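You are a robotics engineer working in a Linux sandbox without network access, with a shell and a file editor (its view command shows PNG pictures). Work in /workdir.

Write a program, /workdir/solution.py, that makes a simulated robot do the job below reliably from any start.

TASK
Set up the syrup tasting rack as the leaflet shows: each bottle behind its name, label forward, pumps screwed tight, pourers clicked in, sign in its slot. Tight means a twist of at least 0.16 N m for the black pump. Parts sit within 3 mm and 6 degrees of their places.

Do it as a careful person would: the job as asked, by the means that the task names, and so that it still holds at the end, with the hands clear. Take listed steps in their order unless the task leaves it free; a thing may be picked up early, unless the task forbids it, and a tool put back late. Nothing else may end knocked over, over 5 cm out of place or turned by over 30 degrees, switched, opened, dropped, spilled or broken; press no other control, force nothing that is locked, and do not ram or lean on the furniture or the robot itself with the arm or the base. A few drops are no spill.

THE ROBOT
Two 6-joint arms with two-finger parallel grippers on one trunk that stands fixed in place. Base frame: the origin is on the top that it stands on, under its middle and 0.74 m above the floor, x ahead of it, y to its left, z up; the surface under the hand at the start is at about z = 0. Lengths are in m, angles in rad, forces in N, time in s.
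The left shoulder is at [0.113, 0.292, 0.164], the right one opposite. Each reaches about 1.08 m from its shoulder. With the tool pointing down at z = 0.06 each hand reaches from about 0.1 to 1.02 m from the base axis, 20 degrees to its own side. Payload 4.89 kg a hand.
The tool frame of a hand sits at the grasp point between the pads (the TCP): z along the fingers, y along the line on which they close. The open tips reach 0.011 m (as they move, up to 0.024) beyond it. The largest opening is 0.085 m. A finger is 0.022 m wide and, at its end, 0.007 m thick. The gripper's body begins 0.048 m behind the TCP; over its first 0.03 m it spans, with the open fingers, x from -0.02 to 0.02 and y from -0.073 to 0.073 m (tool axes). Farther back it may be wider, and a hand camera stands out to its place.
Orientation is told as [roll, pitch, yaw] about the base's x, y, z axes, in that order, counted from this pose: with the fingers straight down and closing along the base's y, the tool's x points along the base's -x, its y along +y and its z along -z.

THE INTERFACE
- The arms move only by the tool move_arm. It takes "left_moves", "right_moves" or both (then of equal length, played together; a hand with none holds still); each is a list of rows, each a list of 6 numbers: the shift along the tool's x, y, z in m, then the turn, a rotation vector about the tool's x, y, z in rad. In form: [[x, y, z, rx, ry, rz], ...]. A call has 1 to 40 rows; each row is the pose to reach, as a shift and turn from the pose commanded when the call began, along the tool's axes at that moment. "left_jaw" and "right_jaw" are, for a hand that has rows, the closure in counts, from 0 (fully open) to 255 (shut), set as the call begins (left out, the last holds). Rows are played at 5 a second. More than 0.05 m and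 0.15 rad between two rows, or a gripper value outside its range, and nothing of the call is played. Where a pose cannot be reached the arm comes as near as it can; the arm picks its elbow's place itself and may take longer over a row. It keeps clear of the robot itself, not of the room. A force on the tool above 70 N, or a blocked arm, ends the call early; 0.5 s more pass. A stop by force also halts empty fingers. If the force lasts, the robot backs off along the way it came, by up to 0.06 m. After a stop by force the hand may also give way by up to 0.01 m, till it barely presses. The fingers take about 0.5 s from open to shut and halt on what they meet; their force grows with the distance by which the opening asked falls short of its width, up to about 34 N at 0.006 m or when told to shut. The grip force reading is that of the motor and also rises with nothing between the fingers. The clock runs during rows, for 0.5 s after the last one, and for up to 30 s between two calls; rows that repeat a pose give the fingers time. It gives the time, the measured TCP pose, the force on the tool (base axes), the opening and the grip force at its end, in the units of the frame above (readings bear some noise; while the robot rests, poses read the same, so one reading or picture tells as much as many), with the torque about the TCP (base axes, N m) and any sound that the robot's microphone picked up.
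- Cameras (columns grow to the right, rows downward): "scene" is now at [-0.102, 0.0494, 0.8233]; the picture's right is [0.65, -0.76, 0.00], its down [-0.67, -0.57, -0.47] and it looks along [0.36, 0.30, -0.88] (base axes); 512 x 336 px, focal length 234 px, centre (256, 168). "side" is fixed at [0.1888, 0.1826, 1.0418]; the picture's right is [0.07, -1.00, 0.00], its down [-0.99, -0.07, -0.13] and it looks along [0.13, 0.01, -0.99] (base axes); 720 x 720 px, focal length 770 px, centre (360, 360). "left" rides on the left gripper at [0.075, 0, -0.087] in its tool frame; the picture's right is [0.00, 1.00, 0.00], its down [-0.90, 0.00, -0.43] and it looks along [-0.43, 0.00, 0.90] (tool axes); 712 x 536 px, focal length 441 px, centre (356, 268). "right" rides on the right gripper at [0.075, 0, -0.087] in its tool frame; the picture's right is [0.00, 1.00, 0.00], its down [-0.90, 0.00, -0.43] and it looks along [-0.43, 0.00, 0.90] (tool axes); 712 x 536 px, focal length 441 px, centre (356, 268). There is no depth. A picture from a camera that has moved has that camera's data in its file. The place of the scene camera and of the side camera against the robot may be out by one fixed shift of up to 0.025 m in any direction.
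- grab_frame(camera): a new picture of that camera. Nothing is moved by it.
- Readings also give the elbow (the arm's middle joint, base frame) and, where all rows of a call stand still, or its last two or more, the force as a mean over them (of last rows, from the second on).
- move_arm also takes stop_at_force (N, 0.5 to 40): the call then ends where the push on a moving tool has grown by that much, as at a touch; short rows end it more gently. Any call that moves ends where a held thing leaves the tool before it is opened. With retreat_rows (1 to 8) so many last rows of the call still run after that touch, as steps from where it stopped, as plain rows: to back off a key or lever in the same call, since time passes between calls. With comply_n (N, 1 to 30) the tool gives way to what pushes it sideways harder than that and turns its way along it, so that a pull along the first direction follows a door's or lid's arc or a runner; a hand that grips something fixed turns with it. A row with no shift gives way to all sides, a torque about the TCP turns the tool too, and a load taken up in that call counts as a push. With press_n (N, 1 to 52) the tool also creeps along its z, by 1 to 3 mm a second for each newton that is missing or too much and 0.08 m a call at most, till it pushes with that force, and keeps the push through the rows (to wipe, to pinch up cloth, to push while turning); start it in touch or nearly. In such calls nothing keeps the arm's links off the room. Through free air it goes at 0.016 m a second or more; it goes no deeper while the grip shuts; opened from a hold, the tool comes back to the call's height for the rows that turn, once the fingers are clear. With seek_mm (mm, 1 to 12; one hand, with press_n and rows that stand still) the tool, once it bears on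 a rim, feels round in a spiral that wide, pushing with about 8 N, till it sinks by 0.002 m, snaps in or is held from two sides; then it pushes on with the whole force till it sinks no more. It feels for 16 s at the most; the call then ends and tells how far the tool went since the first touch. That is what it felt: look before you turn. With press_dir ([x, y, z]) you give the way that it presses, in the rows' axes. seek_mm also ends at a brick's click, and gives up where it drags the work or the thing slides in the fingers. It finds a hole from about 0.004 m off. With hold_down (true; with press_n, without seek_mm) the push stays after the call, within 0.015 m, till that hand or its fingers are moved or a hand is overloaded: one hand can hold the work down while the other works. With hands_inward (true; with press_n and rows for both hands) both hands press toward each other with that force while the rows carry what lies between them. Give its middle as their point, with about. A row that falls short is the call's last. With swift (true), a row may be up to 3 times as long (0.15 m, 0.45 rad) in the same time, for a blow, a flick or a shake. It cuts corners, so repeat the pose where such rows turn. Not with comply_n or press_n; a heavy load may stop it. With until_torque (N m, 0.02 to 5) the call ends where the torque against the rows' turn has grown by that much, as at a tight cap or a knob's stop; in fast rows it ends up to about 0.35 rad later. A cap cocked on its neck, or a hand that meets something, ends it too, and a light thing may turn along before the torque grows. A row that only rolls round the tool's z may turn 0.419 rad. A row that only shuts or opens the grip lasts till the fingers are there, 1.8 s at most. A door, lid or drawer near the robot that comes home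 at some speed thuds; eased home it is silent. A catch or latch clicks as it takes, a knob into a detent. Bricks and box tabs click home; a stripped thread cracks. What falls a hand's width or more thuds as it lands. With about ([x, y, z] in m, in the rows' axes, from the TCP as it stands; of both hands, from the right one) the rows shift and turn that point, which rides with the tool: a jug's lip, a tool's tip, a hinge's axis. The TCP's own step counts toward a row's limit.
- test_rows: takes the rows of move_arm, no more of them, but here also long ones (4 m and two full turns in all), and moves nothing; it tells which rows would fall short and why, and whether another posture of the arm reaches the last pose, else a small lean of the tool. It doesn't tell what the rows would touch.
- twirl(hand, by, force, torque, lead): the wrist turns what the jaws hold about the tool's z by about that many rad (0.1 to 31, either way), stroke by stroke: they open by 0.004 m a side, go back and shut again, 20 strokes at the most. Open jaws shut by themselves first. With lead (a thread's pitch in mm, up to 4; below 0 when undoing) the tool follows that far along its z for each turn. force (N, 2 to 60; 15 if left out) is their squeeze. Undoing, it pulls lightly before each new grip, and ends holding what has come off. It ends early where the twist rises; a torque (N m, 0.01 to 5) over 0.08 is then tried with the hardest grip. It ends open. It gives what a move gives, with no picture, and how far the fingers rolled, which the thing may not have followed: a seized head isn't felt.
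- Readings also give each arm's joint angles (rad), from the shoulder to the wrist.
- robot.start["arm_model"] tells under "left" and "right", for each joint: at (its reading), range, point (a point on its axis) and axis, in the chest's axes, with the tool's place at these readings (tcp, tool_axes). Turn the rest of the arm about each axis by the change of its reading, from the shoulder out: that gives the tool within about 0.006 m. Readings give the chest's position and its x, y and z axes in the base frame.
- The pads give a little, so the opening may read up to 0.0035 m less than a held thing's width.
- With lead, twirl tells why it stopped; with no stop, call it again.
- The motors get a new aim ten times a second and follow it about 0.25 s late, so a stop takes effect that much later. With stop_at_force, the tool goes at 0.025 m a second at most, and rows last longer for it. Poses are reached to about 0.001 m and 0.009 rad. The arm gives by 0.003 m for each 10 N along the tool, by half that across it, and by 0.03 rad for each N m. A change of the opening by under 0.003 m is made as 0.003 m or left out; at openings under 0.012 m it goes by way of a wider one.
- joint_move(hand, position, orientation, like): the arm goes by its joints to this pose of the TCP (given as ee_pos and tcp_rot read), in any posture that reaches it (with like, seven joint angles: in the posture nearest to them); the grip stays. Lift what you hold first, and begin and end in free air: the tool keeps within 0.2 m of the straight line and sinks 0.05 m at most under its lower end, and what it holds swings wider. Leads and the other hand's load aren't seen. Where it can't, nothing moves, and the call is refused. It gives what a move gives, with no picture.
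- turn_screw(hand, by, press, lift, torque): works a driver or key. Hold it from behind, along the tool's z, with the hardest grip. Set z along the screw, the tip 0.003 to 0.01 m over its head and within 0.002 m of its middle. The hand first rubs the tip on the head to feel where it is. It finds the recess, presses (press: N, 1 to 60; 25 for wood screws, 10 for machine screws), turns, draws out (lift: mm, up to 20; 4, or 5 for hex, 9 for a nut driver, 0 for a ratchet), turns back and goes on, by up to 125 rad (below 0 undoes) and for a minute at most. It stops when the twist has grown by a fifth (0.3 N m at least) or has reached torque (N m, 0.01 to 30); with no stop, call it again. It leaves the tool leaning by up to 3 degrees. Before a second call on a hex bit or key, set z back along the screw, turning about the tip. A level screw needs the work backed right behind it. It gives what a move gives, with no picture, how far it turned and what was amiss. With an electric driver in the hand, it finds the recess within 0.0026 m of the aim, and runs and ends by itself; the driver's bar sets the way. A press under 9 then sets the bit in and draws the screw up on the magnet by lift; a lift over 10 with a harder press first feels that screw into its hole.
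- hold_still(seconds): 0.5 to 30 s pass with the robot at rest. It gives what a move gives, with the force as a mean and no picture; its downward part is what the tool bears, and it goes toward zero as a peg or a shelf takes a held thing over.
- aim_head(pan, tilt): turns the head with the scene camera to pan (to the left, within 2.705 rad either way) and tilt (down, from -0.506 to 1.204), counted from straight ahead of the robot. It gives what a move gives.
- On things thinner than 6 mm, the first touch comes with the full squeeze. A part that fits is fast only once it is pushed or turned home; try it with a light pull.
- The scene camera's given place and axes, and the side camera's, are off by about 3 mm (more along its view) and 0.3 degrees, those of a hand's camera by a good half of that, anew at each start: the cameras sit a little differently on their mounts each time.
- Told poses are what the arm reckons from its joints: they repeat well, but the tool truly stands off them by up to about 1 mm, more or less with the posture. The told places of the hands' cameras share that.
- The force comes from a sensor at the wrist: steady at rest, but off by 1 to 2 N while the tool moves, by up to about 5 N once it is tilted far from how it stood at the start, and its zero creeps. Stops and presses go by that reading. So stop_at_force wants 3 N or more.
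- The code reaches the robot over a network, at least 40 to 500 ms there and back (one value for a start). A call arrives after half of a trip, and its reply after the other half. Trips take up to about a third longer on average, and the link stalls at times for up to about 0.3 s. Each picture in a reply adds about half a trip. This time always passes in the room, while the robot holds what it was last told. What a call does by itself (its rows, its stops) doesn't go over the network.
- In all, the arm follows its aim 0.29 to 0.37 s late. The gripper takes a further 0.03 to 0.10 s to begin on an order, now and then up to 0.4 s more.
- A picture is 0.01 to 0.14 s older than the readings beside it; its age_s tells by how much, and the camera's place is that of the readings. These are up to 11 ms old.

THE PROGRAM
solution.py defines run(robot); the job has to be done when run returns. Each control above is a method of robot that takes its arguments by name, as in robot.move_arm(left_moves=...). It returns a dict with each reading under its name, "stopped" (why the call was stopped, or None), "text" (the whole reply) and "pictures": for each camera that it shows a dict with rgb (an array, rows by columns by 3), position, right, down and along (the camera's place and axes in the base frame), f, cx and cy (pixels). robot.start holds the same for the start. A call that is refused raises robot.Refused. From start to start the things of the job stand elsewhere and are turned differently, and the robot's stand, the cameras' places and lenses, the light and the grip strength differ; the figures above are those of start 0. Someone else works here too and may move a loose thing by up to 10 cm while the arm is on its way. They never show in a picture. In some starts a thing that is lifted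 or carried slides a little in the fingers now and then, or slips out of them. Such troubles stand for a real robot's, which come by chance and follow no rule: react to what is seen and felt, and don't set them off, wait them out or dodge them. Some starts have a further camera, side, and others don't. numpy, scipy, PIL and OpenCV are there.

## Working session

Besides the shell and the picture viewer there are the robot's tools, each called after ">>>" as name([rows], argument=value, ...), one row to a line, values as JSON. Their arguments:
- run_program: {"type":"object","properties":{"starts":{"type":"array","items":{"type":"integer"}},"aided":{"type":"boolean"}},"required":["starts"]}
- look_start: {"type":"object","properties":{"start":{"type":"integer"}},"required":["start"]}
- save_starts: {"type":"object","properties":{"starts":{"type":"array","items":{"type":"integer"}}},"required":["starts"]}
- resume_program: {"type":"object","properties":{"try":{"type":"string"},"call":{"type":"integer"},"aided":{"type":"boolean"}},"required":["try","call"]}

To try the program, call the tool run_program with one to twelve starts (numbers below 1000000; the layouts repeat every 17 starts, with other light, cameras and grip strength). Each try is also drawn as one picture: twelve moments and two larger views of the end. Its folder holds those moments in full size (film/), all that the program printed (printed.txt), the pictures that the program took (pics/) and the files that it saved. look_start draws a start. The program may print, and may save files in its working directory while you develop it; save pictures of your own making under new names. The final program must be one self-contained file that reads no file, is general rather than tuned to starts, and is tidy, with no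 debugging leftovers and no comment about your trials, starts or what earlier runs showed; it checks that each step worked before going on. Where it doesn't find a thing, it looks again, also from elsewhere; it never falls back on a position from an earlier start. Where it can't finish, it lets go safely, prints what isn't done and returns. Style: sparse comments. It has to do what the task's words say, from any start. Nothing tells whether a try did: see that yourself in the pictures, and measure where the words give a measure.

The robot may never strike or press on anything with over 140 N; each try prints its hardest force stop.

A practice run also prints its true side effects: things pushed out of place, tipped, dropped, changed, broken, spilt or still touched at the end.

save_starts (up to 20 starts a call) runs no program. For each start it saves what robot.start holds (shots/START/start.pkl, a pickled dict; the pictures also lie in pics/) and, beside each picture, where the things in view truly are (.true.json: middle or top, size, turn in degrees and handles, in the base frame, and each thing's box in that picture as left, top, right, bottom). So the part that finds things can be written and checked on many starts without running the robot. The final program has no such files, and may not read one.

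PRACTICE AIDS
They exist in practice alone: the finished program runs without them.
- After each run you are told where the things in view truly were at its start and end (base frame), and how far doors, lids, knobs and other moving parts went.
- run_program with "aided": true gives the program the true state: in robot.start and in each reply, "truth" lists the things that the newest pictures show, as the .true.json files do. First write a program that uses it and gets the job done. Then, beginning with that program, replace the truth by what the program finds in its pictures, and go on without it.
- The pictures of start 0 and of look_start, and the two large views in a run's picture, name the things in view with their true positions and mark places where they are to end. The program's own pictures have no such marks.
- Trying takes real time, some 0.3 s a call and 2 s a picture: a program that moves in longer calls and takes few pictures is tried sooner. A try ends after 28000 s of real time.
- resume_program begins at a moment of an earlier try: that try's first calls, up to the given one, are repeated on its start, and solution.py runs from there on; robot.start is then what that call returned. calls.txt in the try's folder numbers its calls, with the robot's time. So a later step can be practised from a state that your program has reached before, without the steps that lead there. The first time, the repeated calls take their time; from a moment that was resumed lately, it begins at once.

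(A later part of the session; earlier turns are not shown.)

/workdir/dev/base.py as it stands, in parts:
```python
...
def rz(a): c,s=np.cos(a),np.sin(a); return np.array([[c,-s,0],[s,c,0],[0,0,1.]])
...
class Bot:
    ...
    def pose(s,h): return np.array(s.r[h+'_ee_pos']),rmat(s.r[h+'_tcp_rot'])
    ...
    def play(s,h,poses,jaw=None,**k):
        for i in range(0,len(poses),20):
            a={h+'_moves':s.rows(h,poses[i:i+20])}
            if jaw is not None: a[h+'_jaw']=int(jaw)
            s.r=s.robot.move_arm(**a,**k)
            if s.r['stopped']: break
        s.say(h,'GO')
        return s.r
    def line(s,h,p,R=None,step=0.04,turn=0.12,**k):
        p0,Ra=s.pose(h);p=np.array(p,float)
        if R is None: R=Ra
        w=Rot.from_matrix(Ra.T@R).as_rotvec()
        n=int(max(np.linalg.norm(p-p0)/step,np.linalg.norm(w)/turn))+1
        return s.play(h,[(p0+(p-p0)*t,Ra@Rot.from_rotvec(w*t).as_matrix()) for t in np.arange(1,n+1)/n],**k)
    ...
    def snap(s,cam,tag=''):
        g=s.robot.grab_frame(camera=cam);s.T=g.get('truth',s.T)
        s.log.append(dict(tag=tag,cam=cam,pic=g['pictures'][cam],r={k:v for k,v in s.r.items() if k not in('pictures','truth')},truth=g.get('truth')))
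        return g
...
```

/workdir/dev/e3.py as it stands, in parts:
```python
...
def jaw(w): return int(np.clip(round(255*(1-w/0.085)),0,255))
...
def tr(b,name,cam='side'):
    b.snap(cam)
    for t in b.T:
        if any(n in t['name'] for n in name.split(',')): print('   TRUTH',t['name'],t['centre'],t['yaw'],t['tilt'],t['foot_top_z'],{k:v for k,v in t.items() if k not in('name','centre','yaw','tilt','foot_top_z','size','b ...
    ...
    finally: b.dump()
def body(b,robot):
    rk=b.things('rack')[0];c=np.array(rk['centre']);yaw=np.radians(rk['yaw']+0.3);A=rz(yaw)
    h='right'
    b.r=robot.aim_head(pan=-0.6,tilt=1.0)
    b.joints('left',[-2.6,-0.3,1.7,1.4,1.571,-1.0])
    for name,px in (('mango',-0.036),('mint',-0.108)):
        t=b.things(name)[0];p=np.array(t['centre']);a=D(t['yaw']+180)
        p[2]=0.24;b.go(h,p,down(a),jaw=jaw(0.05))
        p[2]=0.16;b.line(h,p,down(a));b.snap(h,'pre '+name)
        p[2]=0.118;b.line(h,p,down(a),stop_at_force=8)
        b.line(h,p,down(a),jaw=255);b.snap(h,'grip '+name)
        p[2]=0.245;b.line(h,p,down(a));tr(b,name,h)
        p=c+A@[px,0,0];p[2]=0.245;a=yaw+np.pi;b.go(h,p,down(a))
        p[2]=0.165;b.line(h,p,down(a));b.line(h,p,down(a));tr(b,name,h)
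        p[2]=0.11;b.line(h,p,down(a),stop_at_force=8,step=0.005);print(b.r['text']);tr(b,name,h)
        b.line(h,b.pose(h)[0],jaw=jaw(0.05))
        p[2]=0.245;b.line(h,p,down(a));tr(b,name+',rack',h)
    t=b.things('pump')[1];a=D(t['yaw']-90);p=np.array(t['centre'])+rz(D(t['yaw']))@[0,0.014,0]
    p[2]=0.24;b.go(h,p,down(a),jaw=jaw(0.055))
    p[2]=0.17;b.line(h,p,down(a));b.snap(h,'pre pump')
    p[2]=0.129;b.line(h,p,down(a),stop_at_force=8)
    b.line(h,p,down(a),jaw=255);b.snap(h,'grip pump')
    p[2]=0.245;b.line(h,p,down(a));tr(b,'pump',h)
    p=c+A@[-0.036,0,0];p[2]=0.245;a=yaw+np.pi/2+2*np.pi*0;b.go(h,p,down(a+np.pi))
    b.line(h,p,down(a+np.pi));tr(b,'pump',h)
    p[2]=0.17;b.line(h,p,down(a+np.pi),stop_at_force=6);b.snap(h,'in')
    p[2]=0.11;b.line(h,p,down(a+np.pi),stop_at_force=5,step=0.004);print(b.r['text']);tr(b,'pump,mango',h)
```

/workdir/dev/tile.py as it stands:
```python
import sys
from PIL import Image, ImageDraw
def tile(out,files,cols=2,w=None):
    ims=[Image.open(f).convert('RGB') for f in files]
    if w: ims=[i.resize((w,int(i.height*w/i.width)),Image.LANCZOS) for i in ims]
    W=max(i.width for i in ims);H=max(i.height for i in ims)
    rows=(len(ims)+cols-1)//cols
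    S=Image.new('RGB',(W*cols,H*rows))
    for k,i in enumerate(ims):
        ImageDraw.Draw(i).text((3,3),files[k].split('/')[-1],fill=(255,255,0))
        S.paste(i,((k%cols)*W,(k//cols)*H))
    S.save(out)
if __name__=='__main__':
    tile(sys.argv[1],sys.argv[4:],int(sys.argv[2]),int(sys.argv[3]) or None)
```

>>> run_program(starts=[12], aided=true)

```text
start 12: the program ran to its end; ended at 75 s after 53 calls; force stops 0; side effects: syrup pump1 is still touched; picture: runs/005_start12/film.png
truly, at the start (base frame, m): tasting rack middle [0.208, 0.196, 0.02], turned -134.0 degrees; rose sample bottle middle [0.435, 0.274, 0.056], turned 13.0 degrees; mint sample bottle middle [0.489, 0.159, 0.056], turned -123.0 degrees; mango sample bottle middle [0.377, 0.18, 0.056], turned -118.0 degrees; blueberry sample bottle middle [0.409, 0.375, 0.056], turned 118.0 degrees; caramel sample bottle middle [0.53, 0.381, 0.056], turned 88.0 degrees; tasting sign middle [0.191, -0.014, 0.061], turned -142.0 degrees; black pump middle [0.408, 0.065, 0.084], turned 45.0 degrees; black pump middle [0.359, 0.017, 0.084], turned 45.0 degrees; black pump middle [0.311, -0.031, 0.084], turned 45.0 degrees; steel pourer middle [0.321, 0.116, 0.045], turned -143.0 degrees; steel pourer middle [0.268, 0.076, 0.045], turned -143.0 degrees; pump stand middle [0.349, 0.027, 0.052], turned -45.0 degrees; leaflet middle [0.588, -0.017, 0.133], turned -124.0 degrees; pourer block middle [0.295, 0.095, 0.013], turned -143.0 degrees; sign rest middle [0.191, -0.014, 0.013], turned -142.0 degrees
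truly, at the end (base frame, m): tasting rack middle [0.208, 0.196, 0.02], turned -134.0 degrees; rose sample bottle middle [0.435, 0.274, 0.056], turned 13.0 degrees; mint sample bottle middle [0.283, 0.274, 0.066], turned -134.0 degrees; mango sample bottle middle [0.234, 0.222, 0.066], turned -134.0 degrees; blueberry sample bottle middle [0.409, 0.375, 0.056], turned 118.0 degrees; caramel sample bottle middle [0.53, 0.381, 0.056], turned 88.0 degrees; tasting sign middle [0.191, -0.014, 0.061], turned -142.0 degrees; black pump middle [0.408, 0.065, 0.084], turned 45.0 degrees; black pump middle [0.224, 0.232, 0.095], turned -134.0 degrees; black pump middle [0.311, -0.031, 0.084], turned 45.0 degrees; steel pourer middle [0.321, 0.116, 0.045], turned -143.0 degrees; steel pourer middle [0.268, 0.076, 0.045], turned -143.0 degrees; pourer block middle [0.295, 0.095, 0.013], turned -143.0 degrees; pump stand middle [0.349, 0.027, 0.052], turned -45.0 degrees; sign rest middle [0.191, -0.014, 0.013], turned -142.0 degrees; leaflet middle [0.588, -0.017, 0.133], turned -124.0 degrees
23, 0.144] {}
   TRUTH pump stand [0.349, 0.027, 0.052] -45.0 0 [0.0, 0.103] {}
GO right t 66.2 None [0.2328, 0.2221, 0.2448] [0.0, 0.002, 2.375] q [1.105, 0.4, 0.0, 1.346, 1.745, 1.573, -1.269] F [0.1, -0.2, -0.2] T [0.07, 0.01, 0.0] o 0.0336 33.0 {}
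GO right t 67.4 None [0.2336, 0.2218, 0.2456] [0.0, 0.0, 2.382] q [1.105, 0.4, 0.0, 1.346, 1.744, 1.571, -1.279] F [0.2, 0.1, -0.3] T [0.01, 0.04, 0.0] o 0.0336 32.9 {}
   TRUTH black pump [0.408, 0.065, 0.084] 45.0 0 [0.023, 0.144] {}
   TRUTH black pump [0.224, 0.231, 0.2] -133.0 0 [0.139, 0.261] {}
   TRUTH black pump [0.311, -0.031, 0.084] 45.0 0 [0.023, 0.144] {}
   TRUTH pump stand [0.349, 0.027, 0.052] -45.0 0 [0.0, 0.103] {}
GO right t 71.5 None [0.2328, 0.2223, 0.1698] [0.0, 0.0, 2.382] q [1.105, 0.447, 0.0, 1.477, 1.923, 1.571, -1.278] F [0.0, 0.4, 0.0] T [-0.04, 0.0, 0.01] o 0.0336 32.4 {}
GO right t 74.3 stopped in row 10 (right hand): the force on the tool changed by as much as was asked; the commanded pose now lies on the row's line, as far along as the tool got [0.2327, 0.2221, 0.1402] [0.002, 0.0, 2.375] q [1.105, 0.473, 0.0, 1.517, 1.988, 1.569, -1.271] F [0.5, 0.1, 0.9] T [-0.06, 0.09, 0.03] o 0.0336 32.7 {}
time: 74.3
left_ee_pos: [-0.1805, 0.7207, 0.3947]
left_tcp_rot: [-0.004, -0.005, 1.6]
left_contact_force: [0.2, -0.4, 0.1]
left_torque: [0.07, 0.04, 0.0]
left_opening: 0.0852
left_finger_force: 0.0
left_joint angles: [-2.604, -0.3, 0.0, 1.7, 1.4, 1.566, -1.004]
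left_elbow: [0.172, 0.362, 0.57]
right_ee_pos: [0.2327, 0.2221, 0.1402]
right_tcp_rot: [0.002, 0.0, 2.375]
right_contact_force: [0.5, 0.1, 0.9]
right_torque: [-0.06, 0.09, 0.03]
right_opening: 0.0336
right_finger_force: 32.7
right_joint angles: [1.105, 0.473, 0.0, 1.517, 1.988, 1.569, -1.271]
right_elbow: [0.1409, -0.244, 0.5419]
right joints allow a turn about the tool's z of: [4.189, -1.745]
chest position: [-0.0001, -0.0001, 0.1639]
chest axes: [[1.0, 0.0, 0.0], [0.0, 1.0, 0.0], [0.0, 0.0, 1.0]]
head pan, tilt: [-0.602, 0.998]
stopped in row 10 (right hand): the force on the tool changed by as much as was asked; the commanded pose now lies on the row's line, as far along as the tool got
   TRUTH mango sample bottle [0.234, 0.222, 0.066] -134.0 0 [0.01, 0.122] {}
   TRUTH black pump [0.408, 0.065, 0.084] 45.0 0 [0.023, 0.144] {}
   TRUTH black pump [0.224, 0.232, 0.095] -134.0 0 [0.034, 0.156] {}
   TRUTH black pump [0.311, -0.031, 0.084] 45.0 0 [0.023, 0.144] {}
   TRUTH pump stand [0.349, 0.027, 0.052] -45.0 0 [0.0, 0.103] {}
```

```bash
cd /workdir; grep -E '^GO|TRUTH' runs/005_start12/printed.txt | sed 's/ q \[[^]]*\]//; s/the force on the tool changed.*got/TOUCH/' | head -42; tail -4 runs/005_start12/calls.txt; F=($(ls runs/005_start12/pics/*_right.png)); python3 dev/tile.py v/a.png 3 600 ${F[1]} ${F[2]} ${F[4]} ${F[6]} ${F[10]} ${F[13]} ${F[14]} ${F[16]} ${F[18]}
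```

```text
GO left t 7.5 None [-0.1803, 0.7206, 0.3947] [-0.005, -0.005, 1.6] F [0.2, -0.4, 0.2] T [0.06, 0.05, 0.01] o 0.0852 0.1 {}
GO right t 10.2 None [0.3766, 0.1799, 0.2397] [-0.002, 0.003, 1.082] F [0.2, 0.0, -0.2] T [0.02, 0.02, 0.0] o 0.0501 0.1 {}
GO right t 11.4 None [0.3771, 0.181, 0.1606] [-0.001, -0.003, 1.08] F [0.1, 0.2, 0.2] T [-0.02, 0.01, 0.01] o 0.0501 0.0 {}
GO right t 14.1 None [0.377, 0.1796, 0.1179] [-0.001, -0.003, 1.08] F [0.3, 0.4, 0.3] T [-0.05, 0.06, 0.0] o 0.0501 0.2 {}
GO right t 15.8 None [0.3772, 0.1795, 0.1182] [0.004, 0.002, 1.087] F [-0.5, -0.2, 0.2] T [0.0, -0.01, -0.01] o 0.024 33.1 {}
GO right t 17.7 None [0.3765, 0.1804, 0.2445] [0.004, 0.004, 1.087] F [0.6, 0.3, -3.4] T [-0.05, 0.07, -0.01] o 0.024 32.8 {}
   TRUTH mango sample bottle [0.377, 0.18, 0.183] -118.0 0 [0.127, 0.239] {}
GO right t 19.5 None [0.2336, 0.2226, 0.2444] [-0.005, -0.005, 0.808] F [0.6, 0.1, -3.5] T [-0.01, 0.11, -0.01] o 0.024 33.1 {}
GO right t 20.8 None [0.2327, 0.2222, 0.1652] [0.003, 0.003, 0.799] F [0.1, 0.1, -3.0] T [0.0, 0.01, 0.01] o 0.024 32.8 {}
GO right t 21.8 None [0.2326, 0.2219, 0.1647] [-0.005, -0.005, 0.813] F [0.0, 0.0, -3.5] T [-0.01, 0.0, 0.03] o 0.024 33.1 {}
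   TRUTH mango sample bottle [0.234, 0.222, 0.103] -134.0 0 [0.047, 0.159] {}
GO right t 24.7 stopped in row 10 (right hand): TOUCH [0.2327, 0.2223, 0.1278] [0.003, -0.002, 0.812] F [0.2, -0.3, -1.9] T [-0.09, -0.05, -0.02] o 0.024 33.3 {}
   TRUTH mango sample bottle [0.233, 0.222, 0.066] -134.0 0 [0.01, 0.122] {}
GO right t 26.2 None [0.2326, 0.2224, 0.1279] [0.005, -0.002, 0.812] F [0.3, -0.1, -0.4] T [0.01, 0.04, -0.01] o 0.0501 0.0 {}
GO right t 27.6 None [0.2328, 0.222, 0.2447] [-0.003, 0.004, 0.803] F [0.1, -0.1, -0.7] T [0.01, 0.03, 0.0] o 0.0501 0.1 {}
   TRUTH tasting rack [0.208, 0.196, 0.02] -134.0 0 [0.0, 0.04] {}
   TRUTH mango sample bottle [0.233, 0.223, 0.066] -134.0 0 [0.01, 0.122] {}
GO right t 30.0 None [0.4898, 0.1599, 0.2402] [0.0, -0.003, 0.993] F [-0.2, 0.2, -0.4] T [-0.06, -0.03, -0.01] o 0.0501 0.0 {}
GO right t 31.5 None [0.4892, 0.1586, 0.16] [-0.002, 0.0, 1.0] F [0.1, 0.1, -0.2] T [0.0, 0.04, 0.01] o 0.0501 0.1 {}
GO right t 34.2 None [0.4883, 0.1588, 0.118] [-0.002, 0.0, 0.991] F [-0.2, 0.0, 0.1] T [0.02, -0.02, -0.02] o 0.0501 0.0 {}
GO right t 36.0 None [0.4886, 0.1591, 0.1182] [0.005, 0.0, 0.996] F [0.0, 0.0, 0.2] T [0.03, -0.01, 0.0] o 0.024 33.0 {}
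GO right t 37.8 None [0.4897, 0.1589, 0.2445] [-0.003, 0.002, 0.997] F [0.5, 0.1, -3.5] T [-0.01, 0.08, 0.0] o 0.024 32.7 {}
   TRUTH mint sample bottle [0.491, 0.159, 0.182] -123.0 0 [0.126, 0.239] {}
GO right t 40.0 None [0.2822, 0.2751, 0.2456] [0.002, 0.004, 0.81] F [0.4, -0.2, -3.0] T [0.05, 0.08, 0.01] o 0.024 32.9 {}
GO right t 41.5 None [0.2831, 0.2739, 0.1657] [0.002, -0.005, 0.801] F [0.3, 0.1, -2.8] T [-0.01, 0.07, -0.01] o 0.024 32.9 {}
GO right t 42.5 None [0.2825, 0.2743, 0.164] [0.002, 0.004, 0.81] F [0.1, 0.0, -3.3] T [0.02, 0.03, 0.0] o 0.024 32.4 {}
   TRUTH mint sample bottle [0.283, 0.274, 0.102] -134.0 0 [0.046, 0.158] {}
GO right t 45.4 stopped in row 10 (right hand): TOUCH [0.2826, 0.2742, 0.1285] [0.002, 0.004, 0.81] F [0.3, -0.3, -1.8] T [0.04, 0.04, 0.0] o 0.024 32.8 {}
   TRUTH mint sample bottle [0.283, 0.274, 0.066] -134.0 0 [0.01, 0.122] {}
GO right t 46.9 None [0.2827, 0.2744, 0.1281] [-0.005, 0.002, 0.81] F [0.0, 0.2, -0.3] T [-0.03, 0.01, 0.0] o 0.0501 0.0 {}
GO right t 48.3 None [0.283, 0.2736, 0.2455] [-0.003, -0.003, 0.81] F [0.5, 0.1, -0.6] T [-0.02, 0.08, -0.01] o 0.0501 0.1 {}
   TRUTH tasting rack [0.208, 0.196, 0.02] -134.0 0 [0.0, 0.04] {}
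   TRUTH mint sample bottle [0.283, 0.274, 0.066] -134.0 0 [0.01, 0.122] {}
GO right t 52.1 None [0.348, 0.0264, 0.2388] [0.003, 0.007, -0.789] F [0.0, 0.5, -0.6] T [-0.05, 0.0, 0.01] o 0.0549 0.0 {}
GO right t 53.3 None [0.3497, 0.0268, 0.17] [-0.007, -0.003, -0.78] F [0.3, 0.3, 0.2] T [-0.03, 0.05, 0.02] o 0.0549 0.0 {}
GO right t 56.0 None [0.3491, 0.0268, 0.1288] [0.002, -0.002, -0.789] F [0.4, 0.3, 0.1] T [-0.05, 0.06, 0.01] o 0.0549 0.1 {}
GO right t 57.7 None [0.3491, 0.0268, 0.1288] [0.002, 0.0, -0.789] F [0.2, 0.2, -0.1] T [-0.05, 0.03, 0.01] o 0.0336 32.5 {}
GO right t 59.3 None [0.3494, 0.0271, 0.2451] [0.0, -0.002, -0.78] F [0.1, 0.2, -0.9] T [-0.03, 0.02, 0.0] o 0.0336 32.7 {}
   TRUTH black pump [0.408, 0.065, 0.084] 45.0 0 [0.023, 0.144] {}
   TRUTH black pump [0.359, 0.017, 0.2] 45.0 0 [0.139, 0.26] {}
   TRUTH black pump [0.311, -0.031, 0.084] 45.0 0 [0.023, 0.144] {}
   TRUTH pump stand [0.349, 0.027, 0.052] -45.0 0 [0.0, 0.103] {}
50 71.5 s move_arm
51 71.7 s grab_frame
52 74.3 s move_arm
53 74.5 s grab_frame
```

View /workdir/v/a.png

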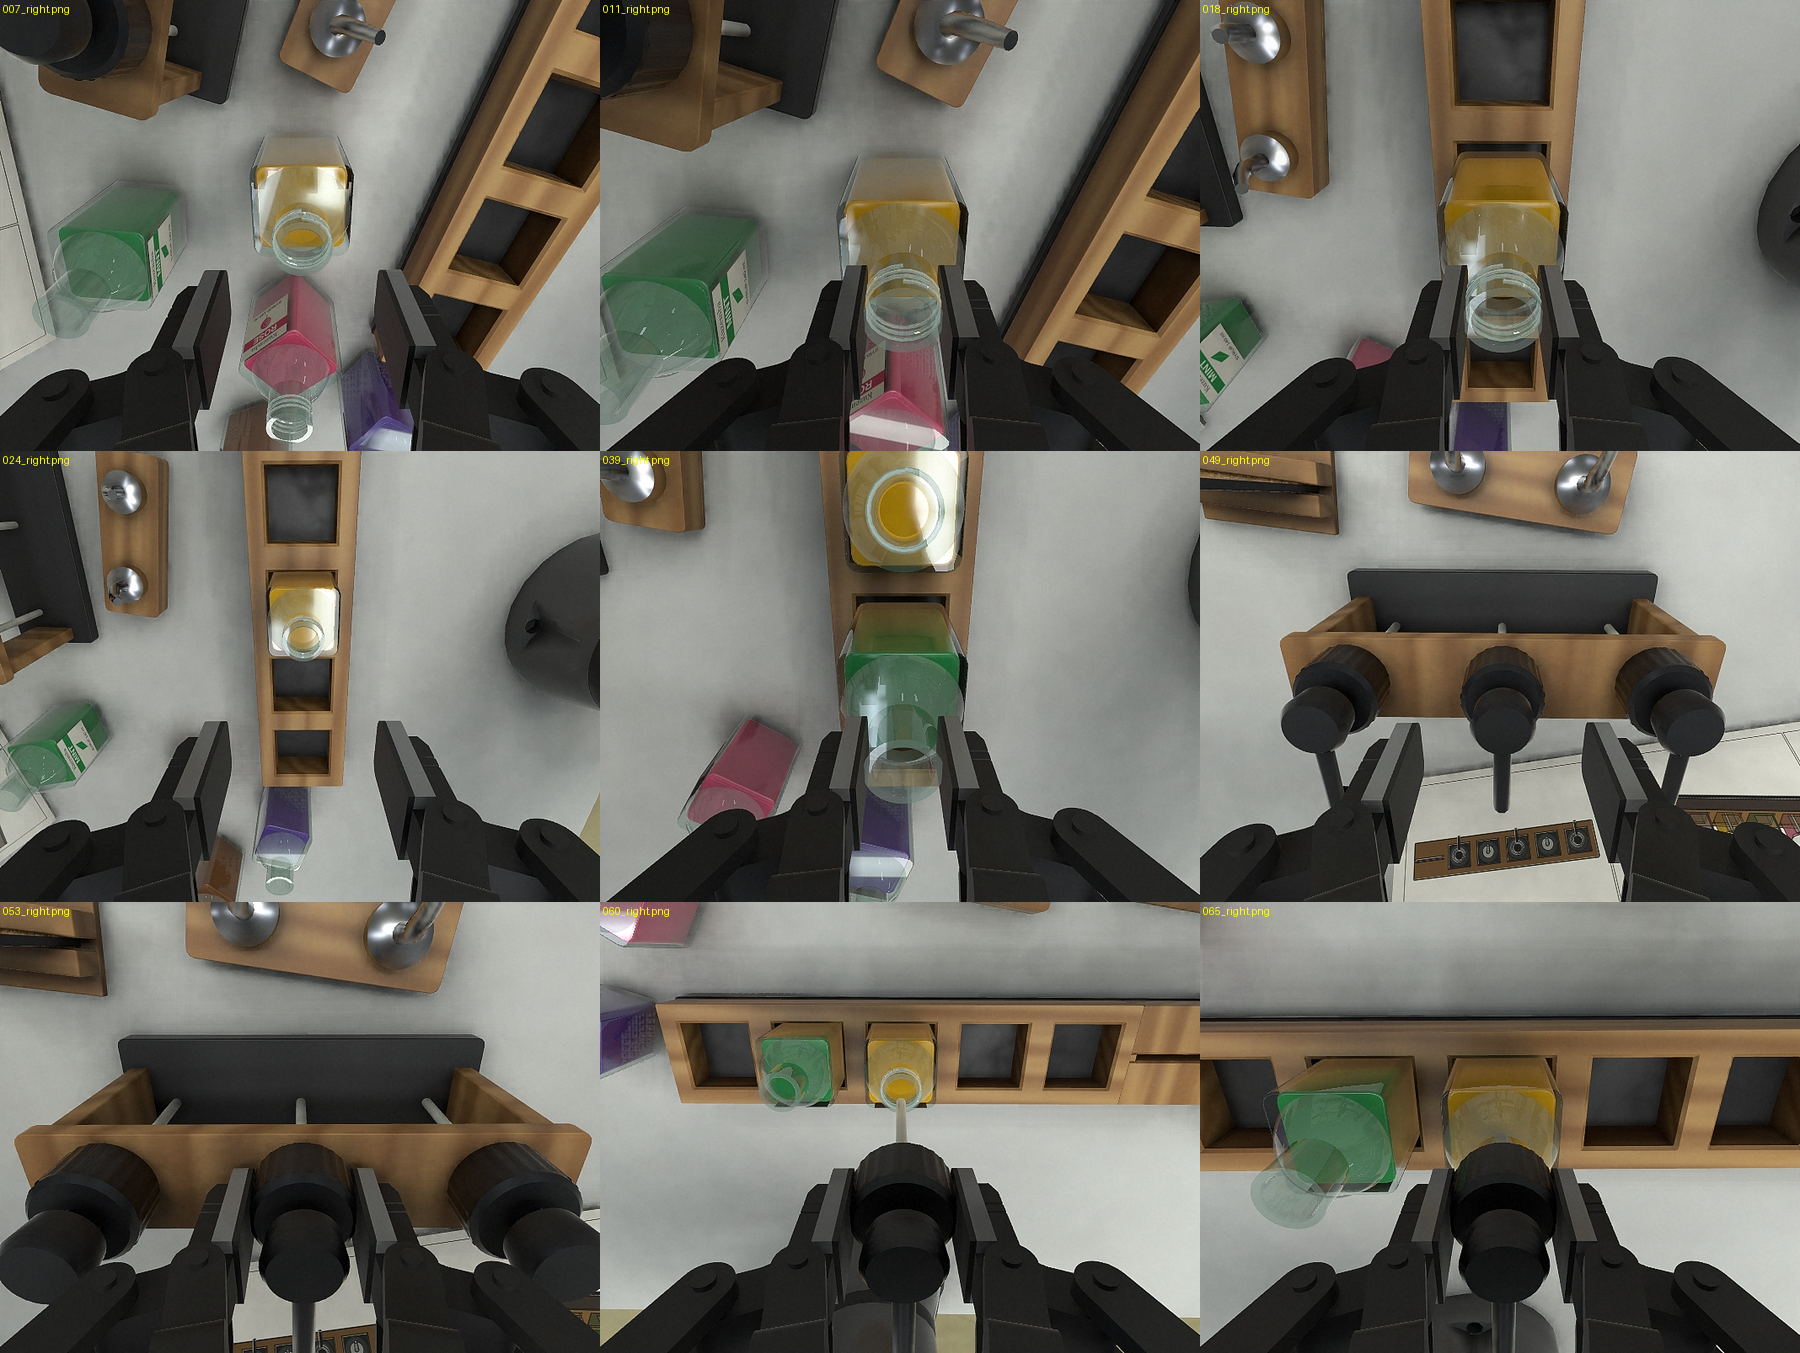

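```bash
cd /workdir; python3 - <<'EOF'
s=open('dev/e3.py').read()
s=s[:s.index('def body')]
open('dev/common.py','w').write(s)
EOF
cat > dev/e4.py <<'EOF'
def brief(b,h,tag=''):
    r=b.r;print(tag,'t',r['time'],r[h+'_ee_pos'],r[h+'_tcp_rot'],'F',r[h+'_contact_force'],'T',r[h+'_torque'],'o',r[h+'_opening'],r['stopped'],[l for l in r['text'].split('\n') if not l.startswith(('left_','right_','chest','head','time','stopped')) and 'allow' not in l])
def body(b,robot):
    h='right'
    b.r=robot.hold_still(seconds=0.5)
    for k in range(3):
        for i in range(8):
            b.r=robot.move_arm(right_moves=[[0,0,0,0,0,0.1*j] for j in range(1,5)],press_n=4,until_torque=0.2);brief(b,h,'turn')
            if b.r['stopped']: break
        tr(b,'pump,mango',h)
        if b.r['stopped']: break
        p,R=b.pose(h);b.line(h,p,R,jaw=jaw(0.055));b.line(h,p+[0,0,0.045],R);tr(b,'pump,mango',h)
        R2=rz(np.pi)@R
        b.play(h,[(p+[0,0,0.045],rz(np.pi*t/24)@R) for t in range(1,25)])
        b.line(h,p+[0,0,0.001],R2,stop_at_force=6);b.line(h,p+[0,0,0.001],R2,jaw=255)
EOF
cat dev/base.py dev/common.py dev/e4.py > solution.py
```

```text
(no output)
```

>>> resume_program(try="runs/005_start12", call=52, aided=true)

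```text
start 12: the program ran to its end; ended at 158 s after 49 calls; force stops 0; side effects: syrup pump1 is still touched; picture: runs/006_start12/film.png
truly, at the start (base frame, m): tasting rack middle [0.208, 0.196, 0.02], turned -134.0 degrees; rose sample bottle middle [0.435, 0.274, 0.056], turned 13.0 degrees; mint sample bottle middle [0.489, 0.159, 0.056], turned -123.0 degrees; mango sample bottle middle [0.377, 0.18, 0.056], turned -118.0 degrees; blueberry sample bottle middle [0.409, 0.375, 0.056], turned 118.0 degrees; caramel sample bottle middle [0.53, 0.381, 0.056], turned 88.0 degrees; tasting sign middle [0.191, -0.014, 0.061], turned -142.0 degrees; black pump middle [0.408, 0.065, 0.084], turned 45.0 degrees; black pump middle [0.359, 0.017, 0.084], turned 45.0 degrees; black pump middle [0.311, -0.031, 0.084], turned 45.0 degrees; steel pourer middle [0.321, 0.116, 0.045], turned -143.0 degrees; steel pourer middle [0.268, 0.076, 0.045], turned -143.0 degrees; pump stand middle [0.349, 0.027, 0.052], turned -45.0 degrees; leaflet middle [0.588, -0.017, 0.133], turned -124.0 degrees; pourer block middle [0.295, 0.095, 0.013], turned -143.0 degrees; sign rest middle [0.191, -0.014, 0.013], turned -142.0 degrees
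truly, at the end (base frame, m): tasting rack middle [0.208, 0.196, 0.02], turned -134.0 degrees; rose sample bottle middle [0.435, 0.274, 0.056], turned 13.0 degrees; mint sample bottle middle [0.283, 0.274, 0.066], turned -134.0 degrees; mango sample bottle middle [0.233, 0.221, 0.066], turned -135.0 degrees; blueberry sample bottle middle [0.409, 0.375, 0.056], turned 118.0 degrees; caramel sample bottle middle [0.53, 0.381, 0.056], turned 88.0 degrees; tasting sign middle [0.191, -0.014, 0.061], turned -142.0 degrees; black pump middle [0.408, 0.065, 0.084], turned 45.0 degrees; black pump middle [0.241, 0.21, 0.09], turned 38.0 degrees; black pump middle [0.311, -0.031, 0.084], turned 45.0 degrees; steel pourer middle [0.321, 0.116, 0.045], turned -143.0 degrees; steel pourer middle [0.268, 0.076, 0.045], turned -143.0 degrees; pourer block middle [0.295, 0.095, 0.013], turned -143.0 degrees; pump stand middle [0.349, 0.027, 0.052], turned -45.0 degrees; sign rest middle [0.191, -0.014, 0.013], turned -142.0 degrees; leaflet middle [0.588, -0.017, 0.133], turned -124.0 degrees
7, 0.1398] [-0.005, 0.002, 1.871] F [-0.2, -1.0, 2.5] T [0.03, 0.01, 0.02] o 0.0336 None []
turn t 133.3 [0.2321, 0.2216, 0.1396] [-0.005, 0.002, 1.47] F [-0.3, -0.7, 4.6] T [-0.07, 0.05, 0.04] o 0.0336 None []
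turn t 135.0 [0.2323, 0.2218, 0.1391] [-0.005, 0.002, 1.065] F [-0.7, -1.1, 4.5] T [-0.03, -0.01, 0.06] o 0.0336 None []
turn t 136.6 [0.2324, 0.2218, 0.1389] [-0.005, 0.002, 0.667] F [0.0, -0.7, 4.6] T [-0.07, 0.07, 0.04] o 0.0336 None []
turn t 138.2 [0.2324, 0.2218, 0.1387] [-0.005, 0.0, 0.267] F [-0.2, -1.1, 4.7] T [-0.03, 0.01, 0.03] o 0.0336 None []
turn t 139.9 [0.2322, 0.222, 0.1383] [-0.005, 0.0, -0.129] F [0.2, -1.1, 4.5] T [0.02, 0.08, 0.01] o 0.0336 None []
turn t 141.5 [0.2322, 0.2219, 0.1381] [-0.005, -0.004, -0.531] F [-0.1, -0.2, 2.8] T [-0.03, 0.0, 0.05] o 0.0336 None []
turn t 143.2 [0.2321, 0.222, 0.1379] [-0.004, -0.007, -0.932] F [0.4, -0.2, 4.4] T [0.01, 0.27, 0.03] o 0.0336 None []
   TRUTH mango sample bottle [0.233, 0.222, 0.066] -136.0 0 [0.01, 0.122] {}
   TRUTH black pump [0.408, 0.065, 0.084] 45.0 0 [0.023, 0.144] {}
   TRUTH black pump [0.241, 0.21, 0.091] 37.0 0 [0.03, 0.151] {}
   TRUTH black pump [0.311, -0.031, 0.084] 45.0 0 [0.023, 0.144] {}
   TRUTH pump stand [0.349, 0.027, 0.052] -45.0 0 [0.0, 0.103] {}
GO right t 145.2 None [0.2322, 0.2219, 0.1378] [-0.005, -0.005, -0.934] q [1.107, 0.476, 0.0, 1.517, 1.986, 1.574, 2.04] F [0.2, 0.3, -0.4] T [-0.03, 0.04, 0.0] o 0.0552 0.1 {}
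GO right t 146.4 None [0.2323, 0.2221, 0.1816] [0.002, -0.012, -0.934] q [1.11, 0.44, 0.0, 1.454, 1.89, 1.583, 2.044] F [-0.2, 0.3, -0.7] T [-0.05, -0.03, 0.0] o 0.0555 0.2 {}
   TRUTH mango sample bottle [0.233, 0.222, 0.066] -136.0 0 [0.01, 0.122] {}
   TRUTH black pump [0.408, 0.065, 0.084] 45.0 0 [0.023, 0.144] {}
   TRUTH black pump [0.241, 0.21, 0.09] 37.0 0 [0.03, 0.151] {}
   TRUTH black pump [0.311, -0.031, 0.084] 45.0 0 [0.023, 0.144] {}
   TRUTH pump stand [0.349, 0.027, 0.052] -45.0 0 [0.0, 0.103] {}
GO right t 153.2 None [0.2324, 0.2221, 0.1831] [-0.005, -0.005, 2.208] q [1.105, 0.433, 0.0, 1.464, 1.902, 1.567, -1.103] F [-0.1, 0.2, -0.5] T [-0.03, -0.02, 0.0] o 0.0555 0.1 {}
GO right t 155.7 None [0.2324, 0.2222, 0.1389] [-0.004, -0.005, 2.208] q [1.105, 0.471, 0.0, 1.527, 2.004, 1.567, -1.103] F [0.1, 0.5, 0.3] T [-0.05, 0.03, 0.0] o 0.0552 0.0 {}
GO right t 157.4 None [0.2322, 0.2217, 0.1391] [-0.005, -0.005, 2.215] q [1.105, 0.469, 0.0, 1.531, 2.007, 1.569, -1.11] F [0.0, -0.1, 0.5] T [0.01, -0.04, -0.02] o 0.0336 32.9 {}
```

```bash
cd /workdir; grep -E '^turn|^GO|TRUTH black pump \[0.2' runs/006_start12/printed.txt | sed 's/ q \[[^]]*\]//; s/the force on the tool changed.*got/TOUCH/' | head -32; tail -2 runs/006_start12/calls.txt
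```

```text
turn t 77.1 [0.2332, 0.2222, 0.1401] [0.002, -0.002, 1.972] F [0.1, -0.8, 4.3] T [-0.09, 0.05, 0.05] o 0.0336 None []
turn t 78.8 [0.233, 0.2224, 0.14] [-0.002, 0.0, 1.578] F [1.6, -1.2, 2.7] T [-0.07, 0.02, 0.05] o 0.0336 None []
turn t 80.4 [0.2327, 0.2221, 0.1399] [-0.005, -0.003, 1.178] F [2.2, 0.0, 2.9] T [0.03, 0.0, 0.03] o 0.0336 None []
turn t 82.0 [0.2329, 0.2224, 0.1395] [-0.007, -0.003, 0.778] F [1.5, -1.2, 4.3] T [-0.12, 0.03, 0.04] o 0.0336 None []
turn t 83.7 [0.2327, 0.222, 0.1392] [0.0, -0.002, 0.377] F [-0.1, -0.7, 2.3] T [-0.01, -0.01, 0.02] o 0.0336 None []
turn t 85.4 [0.2328, 0.2218, 0.1392] [-0.002, -0.004, -0.024] F [0.2, -0.3, 2.7] T [-0.06, 0.01, 0.04] o 0.0336 None []
turn t 87.0 [0.2326, 0.2218, 0.139] [-0.002, -0.006, -0.424] F [1.5, -1.5, 2.4] T [-0.06, 0.0, 0.02] o 0.0336 None []
turn t 88.6 [0.2328, 0.2217, 0.1388] [-0.002, -0.005, -0.82] F [-0.4, -1.9, 2.9] T [-0.1, 0.14, 0.04] o 0.0336 None []
   TRUTH black pump [0.243, 0.212, 0.094] 43.0 0 [0.033, 0.154] {}
GO right t 90.5 None [0.2327, 0.2215, 0.1387] [0.0, -0.003, -0.822] F [0.5, 0.3, 0.0] T [-0.02, 0.07, 0.01] o 0.0552 0.0 {}
GO right t 91.7 None [0.2327, 0.2216, 0.1823] [0.0, -0.003, -0.822] F [0.1, 0.2, -0.7] T [-0.02, 0.03, 0.0] o 0.0552 0.1 {}
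   TRUTH black pump [0.243, 0.211, 0.094] 43.0 0 [0.033, 0.154] {}
GO right t 98.4 None [0.2325, 0.2221, 0.1842] [-0.007, -0.003, 2.326] F [0.5, 0.2, -0.6] T [-0.01, 0.09, -0.01] o 0.0552 0.0 {}
GO right t 101.0 None [0.2324, 0.2216, 0.1396] [-0.007, -0.004, 2.318] F [0.5, 0.3, -0.1] T [-0.03, 0.08, 0.03] o 0.0552 0.1 {}
GO right t 102.8 None [0.2327, 0.2217, 0.1403] [0.0, -0.007, 2.32] F [-0.4, 0.5, 0.0] T [-0.05, -0.01, 0.01] o 0.0336 32.6 {}
turn t 104.4 [0.2327, 0.222, 0.1401] [0.002, -0.004, 1.925] F [-0.9, -1.0, 4.2] T [-0.06, -0.02, 0.04] o 0.0336 None []
turn t 106.1 [0.2329, 0.222, 0.1399] [0.003, -0.002, 1.523] F [-0.6, -0.9, 4.4] T [-0.18, -0.15, 0.02] o 0.0336 None []
turn t 107.8 [0.2329, 0.2215, 0.1397] [0.002, -0.001, 1.126] F [-1.2, -0.4, 4.6] T [-0.12, -0.02, 0.05] o 0.0336 None []
turn t 109.4 [0.2331, 0.2214, 0.1395] [0.004, 0.0, 0.726] F [-0.8, -0.9, 4.3] T [-0.18, -0.16, 0.04] o 0.0336 None []
turn t 111.0 [0.2329, 0.2214, 0.1393] [0.002, 0.0, 0.325] F [-1.1, -1.0, 4.1] T [-0.02, 0.02, 0.03] o 0.0336 None []
turn t 112.7 [0.2327, 0.2213, 0.139] [0.002, 0.003, -0.075] F [-0.4, -0.7, 1.9] T [-0.11, -0.11, 0.06] o 0.0336 None []
turn t 114.3 [0.2326, 0.2214, 0.1388] [0.0, 0.005, -0.478] F [-0.3, -0.3, 4.8] T [-0.21, -0.09, 0.03] o 0.0336 None []
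turn t 116.0 [0.2325, 0.2217, 0.1386] [-0.004, 0.003, -0.876] F [-0.8, 0.2, 4.4] T [-0.14, 0.03, 0.03] o 0.0336 None []
   TRUTH black pump [0.224, 0.232, 0.092] -140.0 0 [0.031, 0.153] {}
GO right t 117.9 None [0.2325, 0.2218, 0.1385] [-0.004, 0.002, -0.878] F [-0.1, 0.1, -0.3] T [-0.02, 0.01, 0.01] o 0.0552 0.0 {}
GO right t 119.1 None [0.2333, 0.2211, 0.1821] [-0.002, 0.002, -0.878] F [-0.1, 0.2, -0.6] T [-0.01, -0.01, 0.01] o 0.0552 0.0 {}
   TRUTH black pump [0.224, 0.233, 0.092] -140.0 0 [0.031, 0.152] {}
GO right t 125.7 None [0.2328, 0.2213, 0.1841] [-0.007, 0.0, 2.265] F [0.0, 0.5, -0.2] T [-0.07, 0.0, 0.02] o 0.0552 0.0 {}
GO right t 128.3 None [0.2328, 0.2216, 0.1392] [-0.007, 0.0, 2.265] F [0.1, 0.2, 0.1] T [-0.03, 0.03, 0.01] o 0.0552 0.0 {}
GO right t 130.1 None [0.2321, 0.222, 0.1401] [-0.004, 0.005, 2.265] F [-0.2, 0.0, -0.4] T [0.04, 0.02, 0.0] o 0.0336 32.9 {}
turn t 131.7 [0.2322, 0.2217, 0.1398] [-0.005, 0.002, 1.871] F [-0.2, -1.0, 2.5] T [0.03, 0.01, 0.02] o 0.0336 None []
turn t 133.3 [0.2321, 0.2216, 0.1396] [-0.005, 0.002, 1.47] F [-0.3, -0.7, 4.6] T [-0.07, 0.05, 0.04] o 0.0336 None []
100 155.7 s move_arm
101 157.4 s move_arm
```

```bash
cd /workdir; cat > dev/e4.py <<'EOF'
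Bot.say=lambda *a:None
def brief(b,h,tag=''):
    r=b.r;print(tag,r[h+'_ee_pos'][2],r[h+'_tcp_rot'][2],'Fz',r[h+'_contact_force'][2],'Tz',r[h+'_torque'][2],r['stopped'],[l for l in r['text'].split('\n') if not l.startswith(('left_','right_','chest','head','time','stopped')) and 'allow' not in l])
def tp(b):
    b.snap('right');print([(t['centre'],t['yaw']) for t in b.T if 0.2<t['centre'][0]<0.26 and t['centre'][1]>0.19])
def body(b,robot):
    h='right'
    b.r=robot.hold_still(seconds=0.5)
    for k in range(4):
        for i in range(4):
            b.r=robot.move_arm(right_moves=[[0,0,0,0,0,0.1*j] for j in range(1,9)],press_n=4,until_torque=0.12);brief(b,h,'turn')
            if b.r['stopped']: break
        tp(b)
        if b.r['stopped']: break
        p,R=b.pose(h);b.line(h,p,R,jaw=jaw(0.055));b.line(h,p+[0,0,0.045],R)
        R2=rz(np.pi)@R
        b.play(h,[(p+[0,0,0.045],rz(np.pi*t/24)@R) for t in range(1,25)])
        b.line(h,p+[0,0,0.001],R2,stop_at_force=6);b.line(h,p+[0,0,0.001],R2,jaw=255)
    b.r=robot.hold_still(seconds=1);brief(b,h,'hold')
EOF
cat dev/base.py dev/common.py dev/e4.py > solution.py
```

```text
(no output)
```

>>> resume_program(try="runs/006_start12", call=101, aided=true)

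```text
start 12: the program ran to its end; ended at 218 s after 29 calls; force stops 0; side effects: syrup pump1 is still touched; picture: runs/007_start12/film.png
truly, at the start (base frame, m): tasting rack middle [0.208, 0.196, 0.02], turned -134.0 degrees; rose sample bottle middle [0.435, 0.274, 0.056], turned 13.0 degrees; mint sample bottle middle [0.489, 0.159, 0.056], turned -123.0 degrees; mango sample bottle middle [0.377, 0.18, 0.056], turned -118.0 degrees; blueberry sample bottle middle [0.409, 0.375, 0.056], turned 118.0 degrees; caramel sample bottle middle [0.53, 0.381, 0.056], turned 88.0 degrees; tasting sign middle [0.191, -0.014, 0.061], turned -142.0 degrees; black pump middle [0.408, 0.065, 0.084], turned 45.0 degrees; black pump middle [0.359, 0.017, 0.084], turned 45.0 degrees; black pump middle [0.311, -0.031, 0.084], turned 45.0 degrees; steel pourer middle [0.321, 0.116, 0.045], turned -143.0 degrees; steel pourer middle [0.268, 0.076, 0.045], turned -143.0 degrees; pump stand middle [0.349, 0.027, 0.052], turned -45.0 degrees; leaflet middle [0.588, -0.017, 0.133], turned -124.0 degrees; pourer block middle [0.295, 0.095, 0.013], turned -143.0 degrees; sign rest middle [0.191, -0.014, 0.013], turned -142.0 degrees
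truly, at the end (base frame, m): tasting rack middle [0.208, 0.196, 0.02], turned -134.0 degrees; rose sample bottle middle [0.435, 0.274, 0.056], turned 13.0 degrees; mint sample bottle middle [0.283, 0.274, 0.066], turned -134.0 degrees; mango sample bottle middle [0.233, 0.222, 0.066], turned -132.0 degrees; blueberry sample bottle middle [0.409, 0.375, 0.056], turned 118.0 degrees; caramel sample bottle middle [0.53, 0.381, 0.056], turned 88.0 degrees; tasting sign middle [0.191, -0.014, 0.061], turned -142.0 degrees; black pump middle [0.408, 0.065, 0.084], turned 45.0 degrees; black pump middle [0.22, 0.229, 0.086], turned -119.0 degrees; black pump middle [0.311, -0.031, 0.084], turned 45.0 degrees; steel pourer middle [0.321, 0.116, 0.045], turned -143.0 degrees; steel pourer middle [0.268, 0.076, 0.045], turned -143.0 degrees; pourer block middle [0.295, 0.095, 0.013], turned -143.0 degrees; pump stand middle [0.349, 0.027, 0.052], turned -45.0 degrees; sign rest middle [0.191, -0.014, 0.013], turned -142.0 degrees; leaflet middle [0.588, -0.017, 0.133], turned -124.0 degrees
turn 0.1388 1.414 Fz 2.6 Tz 0.03 None []
turn 0.1385 0.616 Fz 2.9 Tz 0.04 None []
turn 0.138 -0.187 Fz 5.5 Tz 0.04 None []
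turn 0.1374 -0.985 Fz 3.1 Tz 0.03 None []
[([0.208, 0.196, 0.02], -134.0), ([0.233, 0.222, 0.066], -136.0), ([0.225, 0.233, 0.089], -146.0)]
turn 0.1385 1.36 Fz 2.5 Tz 0.03 None []
turn 0.1379 0.558 Fz 5.2 Tz 0.03 None []
turn 0.1376 -0.241 Fz 1.9 Tz 0.03 None []
turn 0.1373 -1.04 Fz 4.4 Tz 0.03 None []
[([0.208, 0.196, 0.02], -134.0), ([0.233, 0.222, 0.066], -136.0), ([0.24, 0.209, 0.087], 31.0)]
turn 0.1383 1.302 Fz 3.0 Tz 0.02 None []
turn 0.1381 0.501 Fz 4.9 Tz 0.03 None []
turn 0.1378 -0.297 Fz 4.9 Tz 0.03 None []
turn 0.1376 -0.534 Fz 0.1 Tz -0.05 stopped in row 5 (right hand): the torque grew by the amount asked; the commanded pose is now the measured one []
[([0.208, 0.196, 0.02], -134.0), ([0.233, 0.222, 0.066], -132.0), ([0.22, 0.229, 0.086], -120.0)]
hold 0.1376 -0.531 Fz -0.1 Tz -0.03 None []
```

```bash
cd /workdir; tail -4 runs/007_start12/calls.txt; python3 - <<'EOF'
s=open('dev/e4.py').read()
s=s[:s.index('def body')]
open('dev/common.py','a').write(s)
EOF
cat > dev/e4.py <<'EOF'
def tp(b):
    b.snap('right');return [(t['yaw']) for t in b.T if 0.2<t['centre'][0]<0.26 and t['centre'][1]>0.19]
def body(b,robot):
    h='right'
    b.r=robot.hold_still(seconds=0.5)
    for i in range(30):
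        b.r=robot.move_arm(right_moves=[[0,0,0,0,0,0.02]]*6);brief(b,h,str(tp(b)) if i%2 else '')
        if b.r[h+'_torque'][2]>1.3: break
EOF
cat dev/base.py dev/common.py dev/e4.py > solution.py
```

```text
127 214.3 s move_arm
128 215.8 s move_arm
129 216.0 s grab_frame
130 217.7 s hold_still
```

>>> resume_program(try="runs/007_start12", call=130, aided=true)

```text
start 12: the program ran to its end; ended at 283 s after 46 calls; force stops 0; side effects: syrup pump1 is still touched; picture: runs/008_start12/film.png
truly, at the start (base frame, m): tasting rack middle [0.208, 0.196, 0.02], turned -134.0 degrees; rose sample bottle middle [0.435, 0.274, 0.056], turned 13.0 degrees; mint sample bottle middle [0.489, 0.159, 0.056], turned -123.0 degrees; mango sample bottle middle [0.377, 0.18, 0.056], turned -118.0 degrees; blueberry sample bottle middle [0.409, 0.375, 0.056], turned 118.0 degrees; caramel sample bottle middle [0.53, 0.381, 0.056], turned 88.0 degrees; tasting sign middle [0.191, -0.014, 0.061], turned -142.0 degrees; black pump middle [0.408, 0.065, 0.084], turned 45.0 degrees; black pump middle [0.359, 0.017, 0.084], turned 45.0 degrees; black pump middle [0.311, -0.031, 0.084], turned 45.0 degrees; steel pourer middle [0.321, 0.116, 0.045], turned -143.0 degrees; steel pourer middle [0.268, 0.076, 0.045], turned -143.0 degrees; pump stand middle [0.349, 0.027, 0.052], turned -45.0 degrees; leaflet middle [0.588, -0.017, 0.133], turned -124.0 degrees; pourer block middle [0.295, 0.095, 0.013], turned -143.0 degrees; sign rest middle [0.191, -0.014, 0.013], turned -142.0 degrees
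truly, at the end (base frame, m): tasting rack middle [0.208, 0.196, 0.02], turned -134.0 degrees; rose sample bottle middle [0.435, 0.274, 0.056], turned 13.0 degrees; mint sample bottle middle [0.283, 0.274, 0.066], turned -134.0 degrees; mango sample bottle middle [0.233, 0.222, 0.066], turned -136.0 degrees; blueberry sample bottle middle [0.409, 0.375, 0.056], turned 118.0 degrees; caramel sample bottle middle [0.53, 0.381, 0.056], turned 88.0 degrees; tasting sign middle [0.191, -0.014, 0.061], turned -142.0 degrees; black pump middle [0.408, 0.065, 0.084], turned 45.0 degrees; black pump middle [0.223, 0.232, 0.086], turned -137.0 degrees; black pump middle [0.311, -0.031, 0.084], turned 45.0 degrees; steel pourer middle [0.321, 0.116, 0.045], turned -143.0 degrees; steel pourer middle [0.268, 0.076, 0.045], turned -143.0 degrees; pourer block middle [0.295, 0.095, 0.013], turned -143.0 degrees; pump stand middle [0.349, 0.027, 0.052], turned -45.0 degrees; sign rest middle [0.191, -0.014, 0.013], turned -142.0 degrees; leaflet middle [0.588, -0.017, 0.133], turned -124.0 degrees
 0.1374 -0.548 Fz -0.4 Tz 0.05 None []
[-134.0, -134.0, -121.0] 0.1374 -0.569 Fz 0.0 Tz 0.04 None []
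 0.1374 -0.585 Fz 0.0 Tz 0.03 None []
[-134.0, -136.0, -123.0] 0.1374 -0.604 Fz 0.0 Tz 0.09 None []
 0.1373 -0.627 Fz -0.5 Tz 0.2 None []
[-134.0, -136.0, -125.0] 0.1373 -0.645 Fz -0.3 Tz 0.2 None []
 0.1372 -0.665 Fz -0.2 Tz 0.22 None []
[-134.0, -136.0, -127.0] 0.1372 -0.688 Fz -0.3 Tz 0.17 None []
 0.1372 -0.705 Fz -0.3 Tz 0.28 None []
[-134.0, -136.0, -129.0] 0.1372 -0.723 Fz -0.2 Tz 0.3 None []
 0.1372 -0.74 Fz 0.2 Tz 0.3 None []
[-134.0, -136.0, -131.0] 0.1372 -0.758 Fz 0.1 Tz 0.31 None []
 0.1372 -0.782 Fz -0.1 Tz 0.29 None []
[-134.0, -136.0, -134.0] 0.1371 -0.799 Fz 0.0 Tz 0.3 None []
 0.1371 -0.818 Fz 0.4 Tz 0.27 None []
[-134.0, -136.0, -136.0] 0.1371 -0.843 Fz -0.1 Tz 0.29 None []
 0.1371 -0.855 Fz 0.2 Tz 0.45 None []
[-134.0, -136.0, -137.0] 0.1371 -0.876 Fz 0.1 Tz 0.53 None []
 0.1371 -0.895 Fz 0.2 Tz 0.53 None []
[-134.0, -136.0, -137.0] 0.1371 -0.916 Fz 0.1 Tz 0.52 None []
 0.1371 -0.939 Fz 0.1 Tz 0.44 None []
[-134.0, -136.0, -137.0] 0.1371 -0.958 Fz 0.2 Tz 0.49 None []
 0.1372 -0.974 Fz -0.1 Tz 0.43 None []
[-134.0, -136.0, -137.0] 0.1372 -0.997 Fz -0.2 Tz 0.46 None []
 0.1372 -1.021 Fz 0.1 Tz 0.46 None []
[-134.0, -136.0, -137.0] 0.1371 -1.037 Fz -0.2 Tz 0.43 None []
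 0.1371 -1.059 Fz -0.1 Tz 0.4 None []
[-134.0, -136.0, -137.0] 0.1371 -1.077 Fz -0.2 Tz 0.45 None []
 0.1371 -1.101 Fz 0.1 Tz 0.34 None []
[-134.0, -136.0, -137.0] 0.137 -1.117 Fz 0.0 Tz 0.4 None []
```

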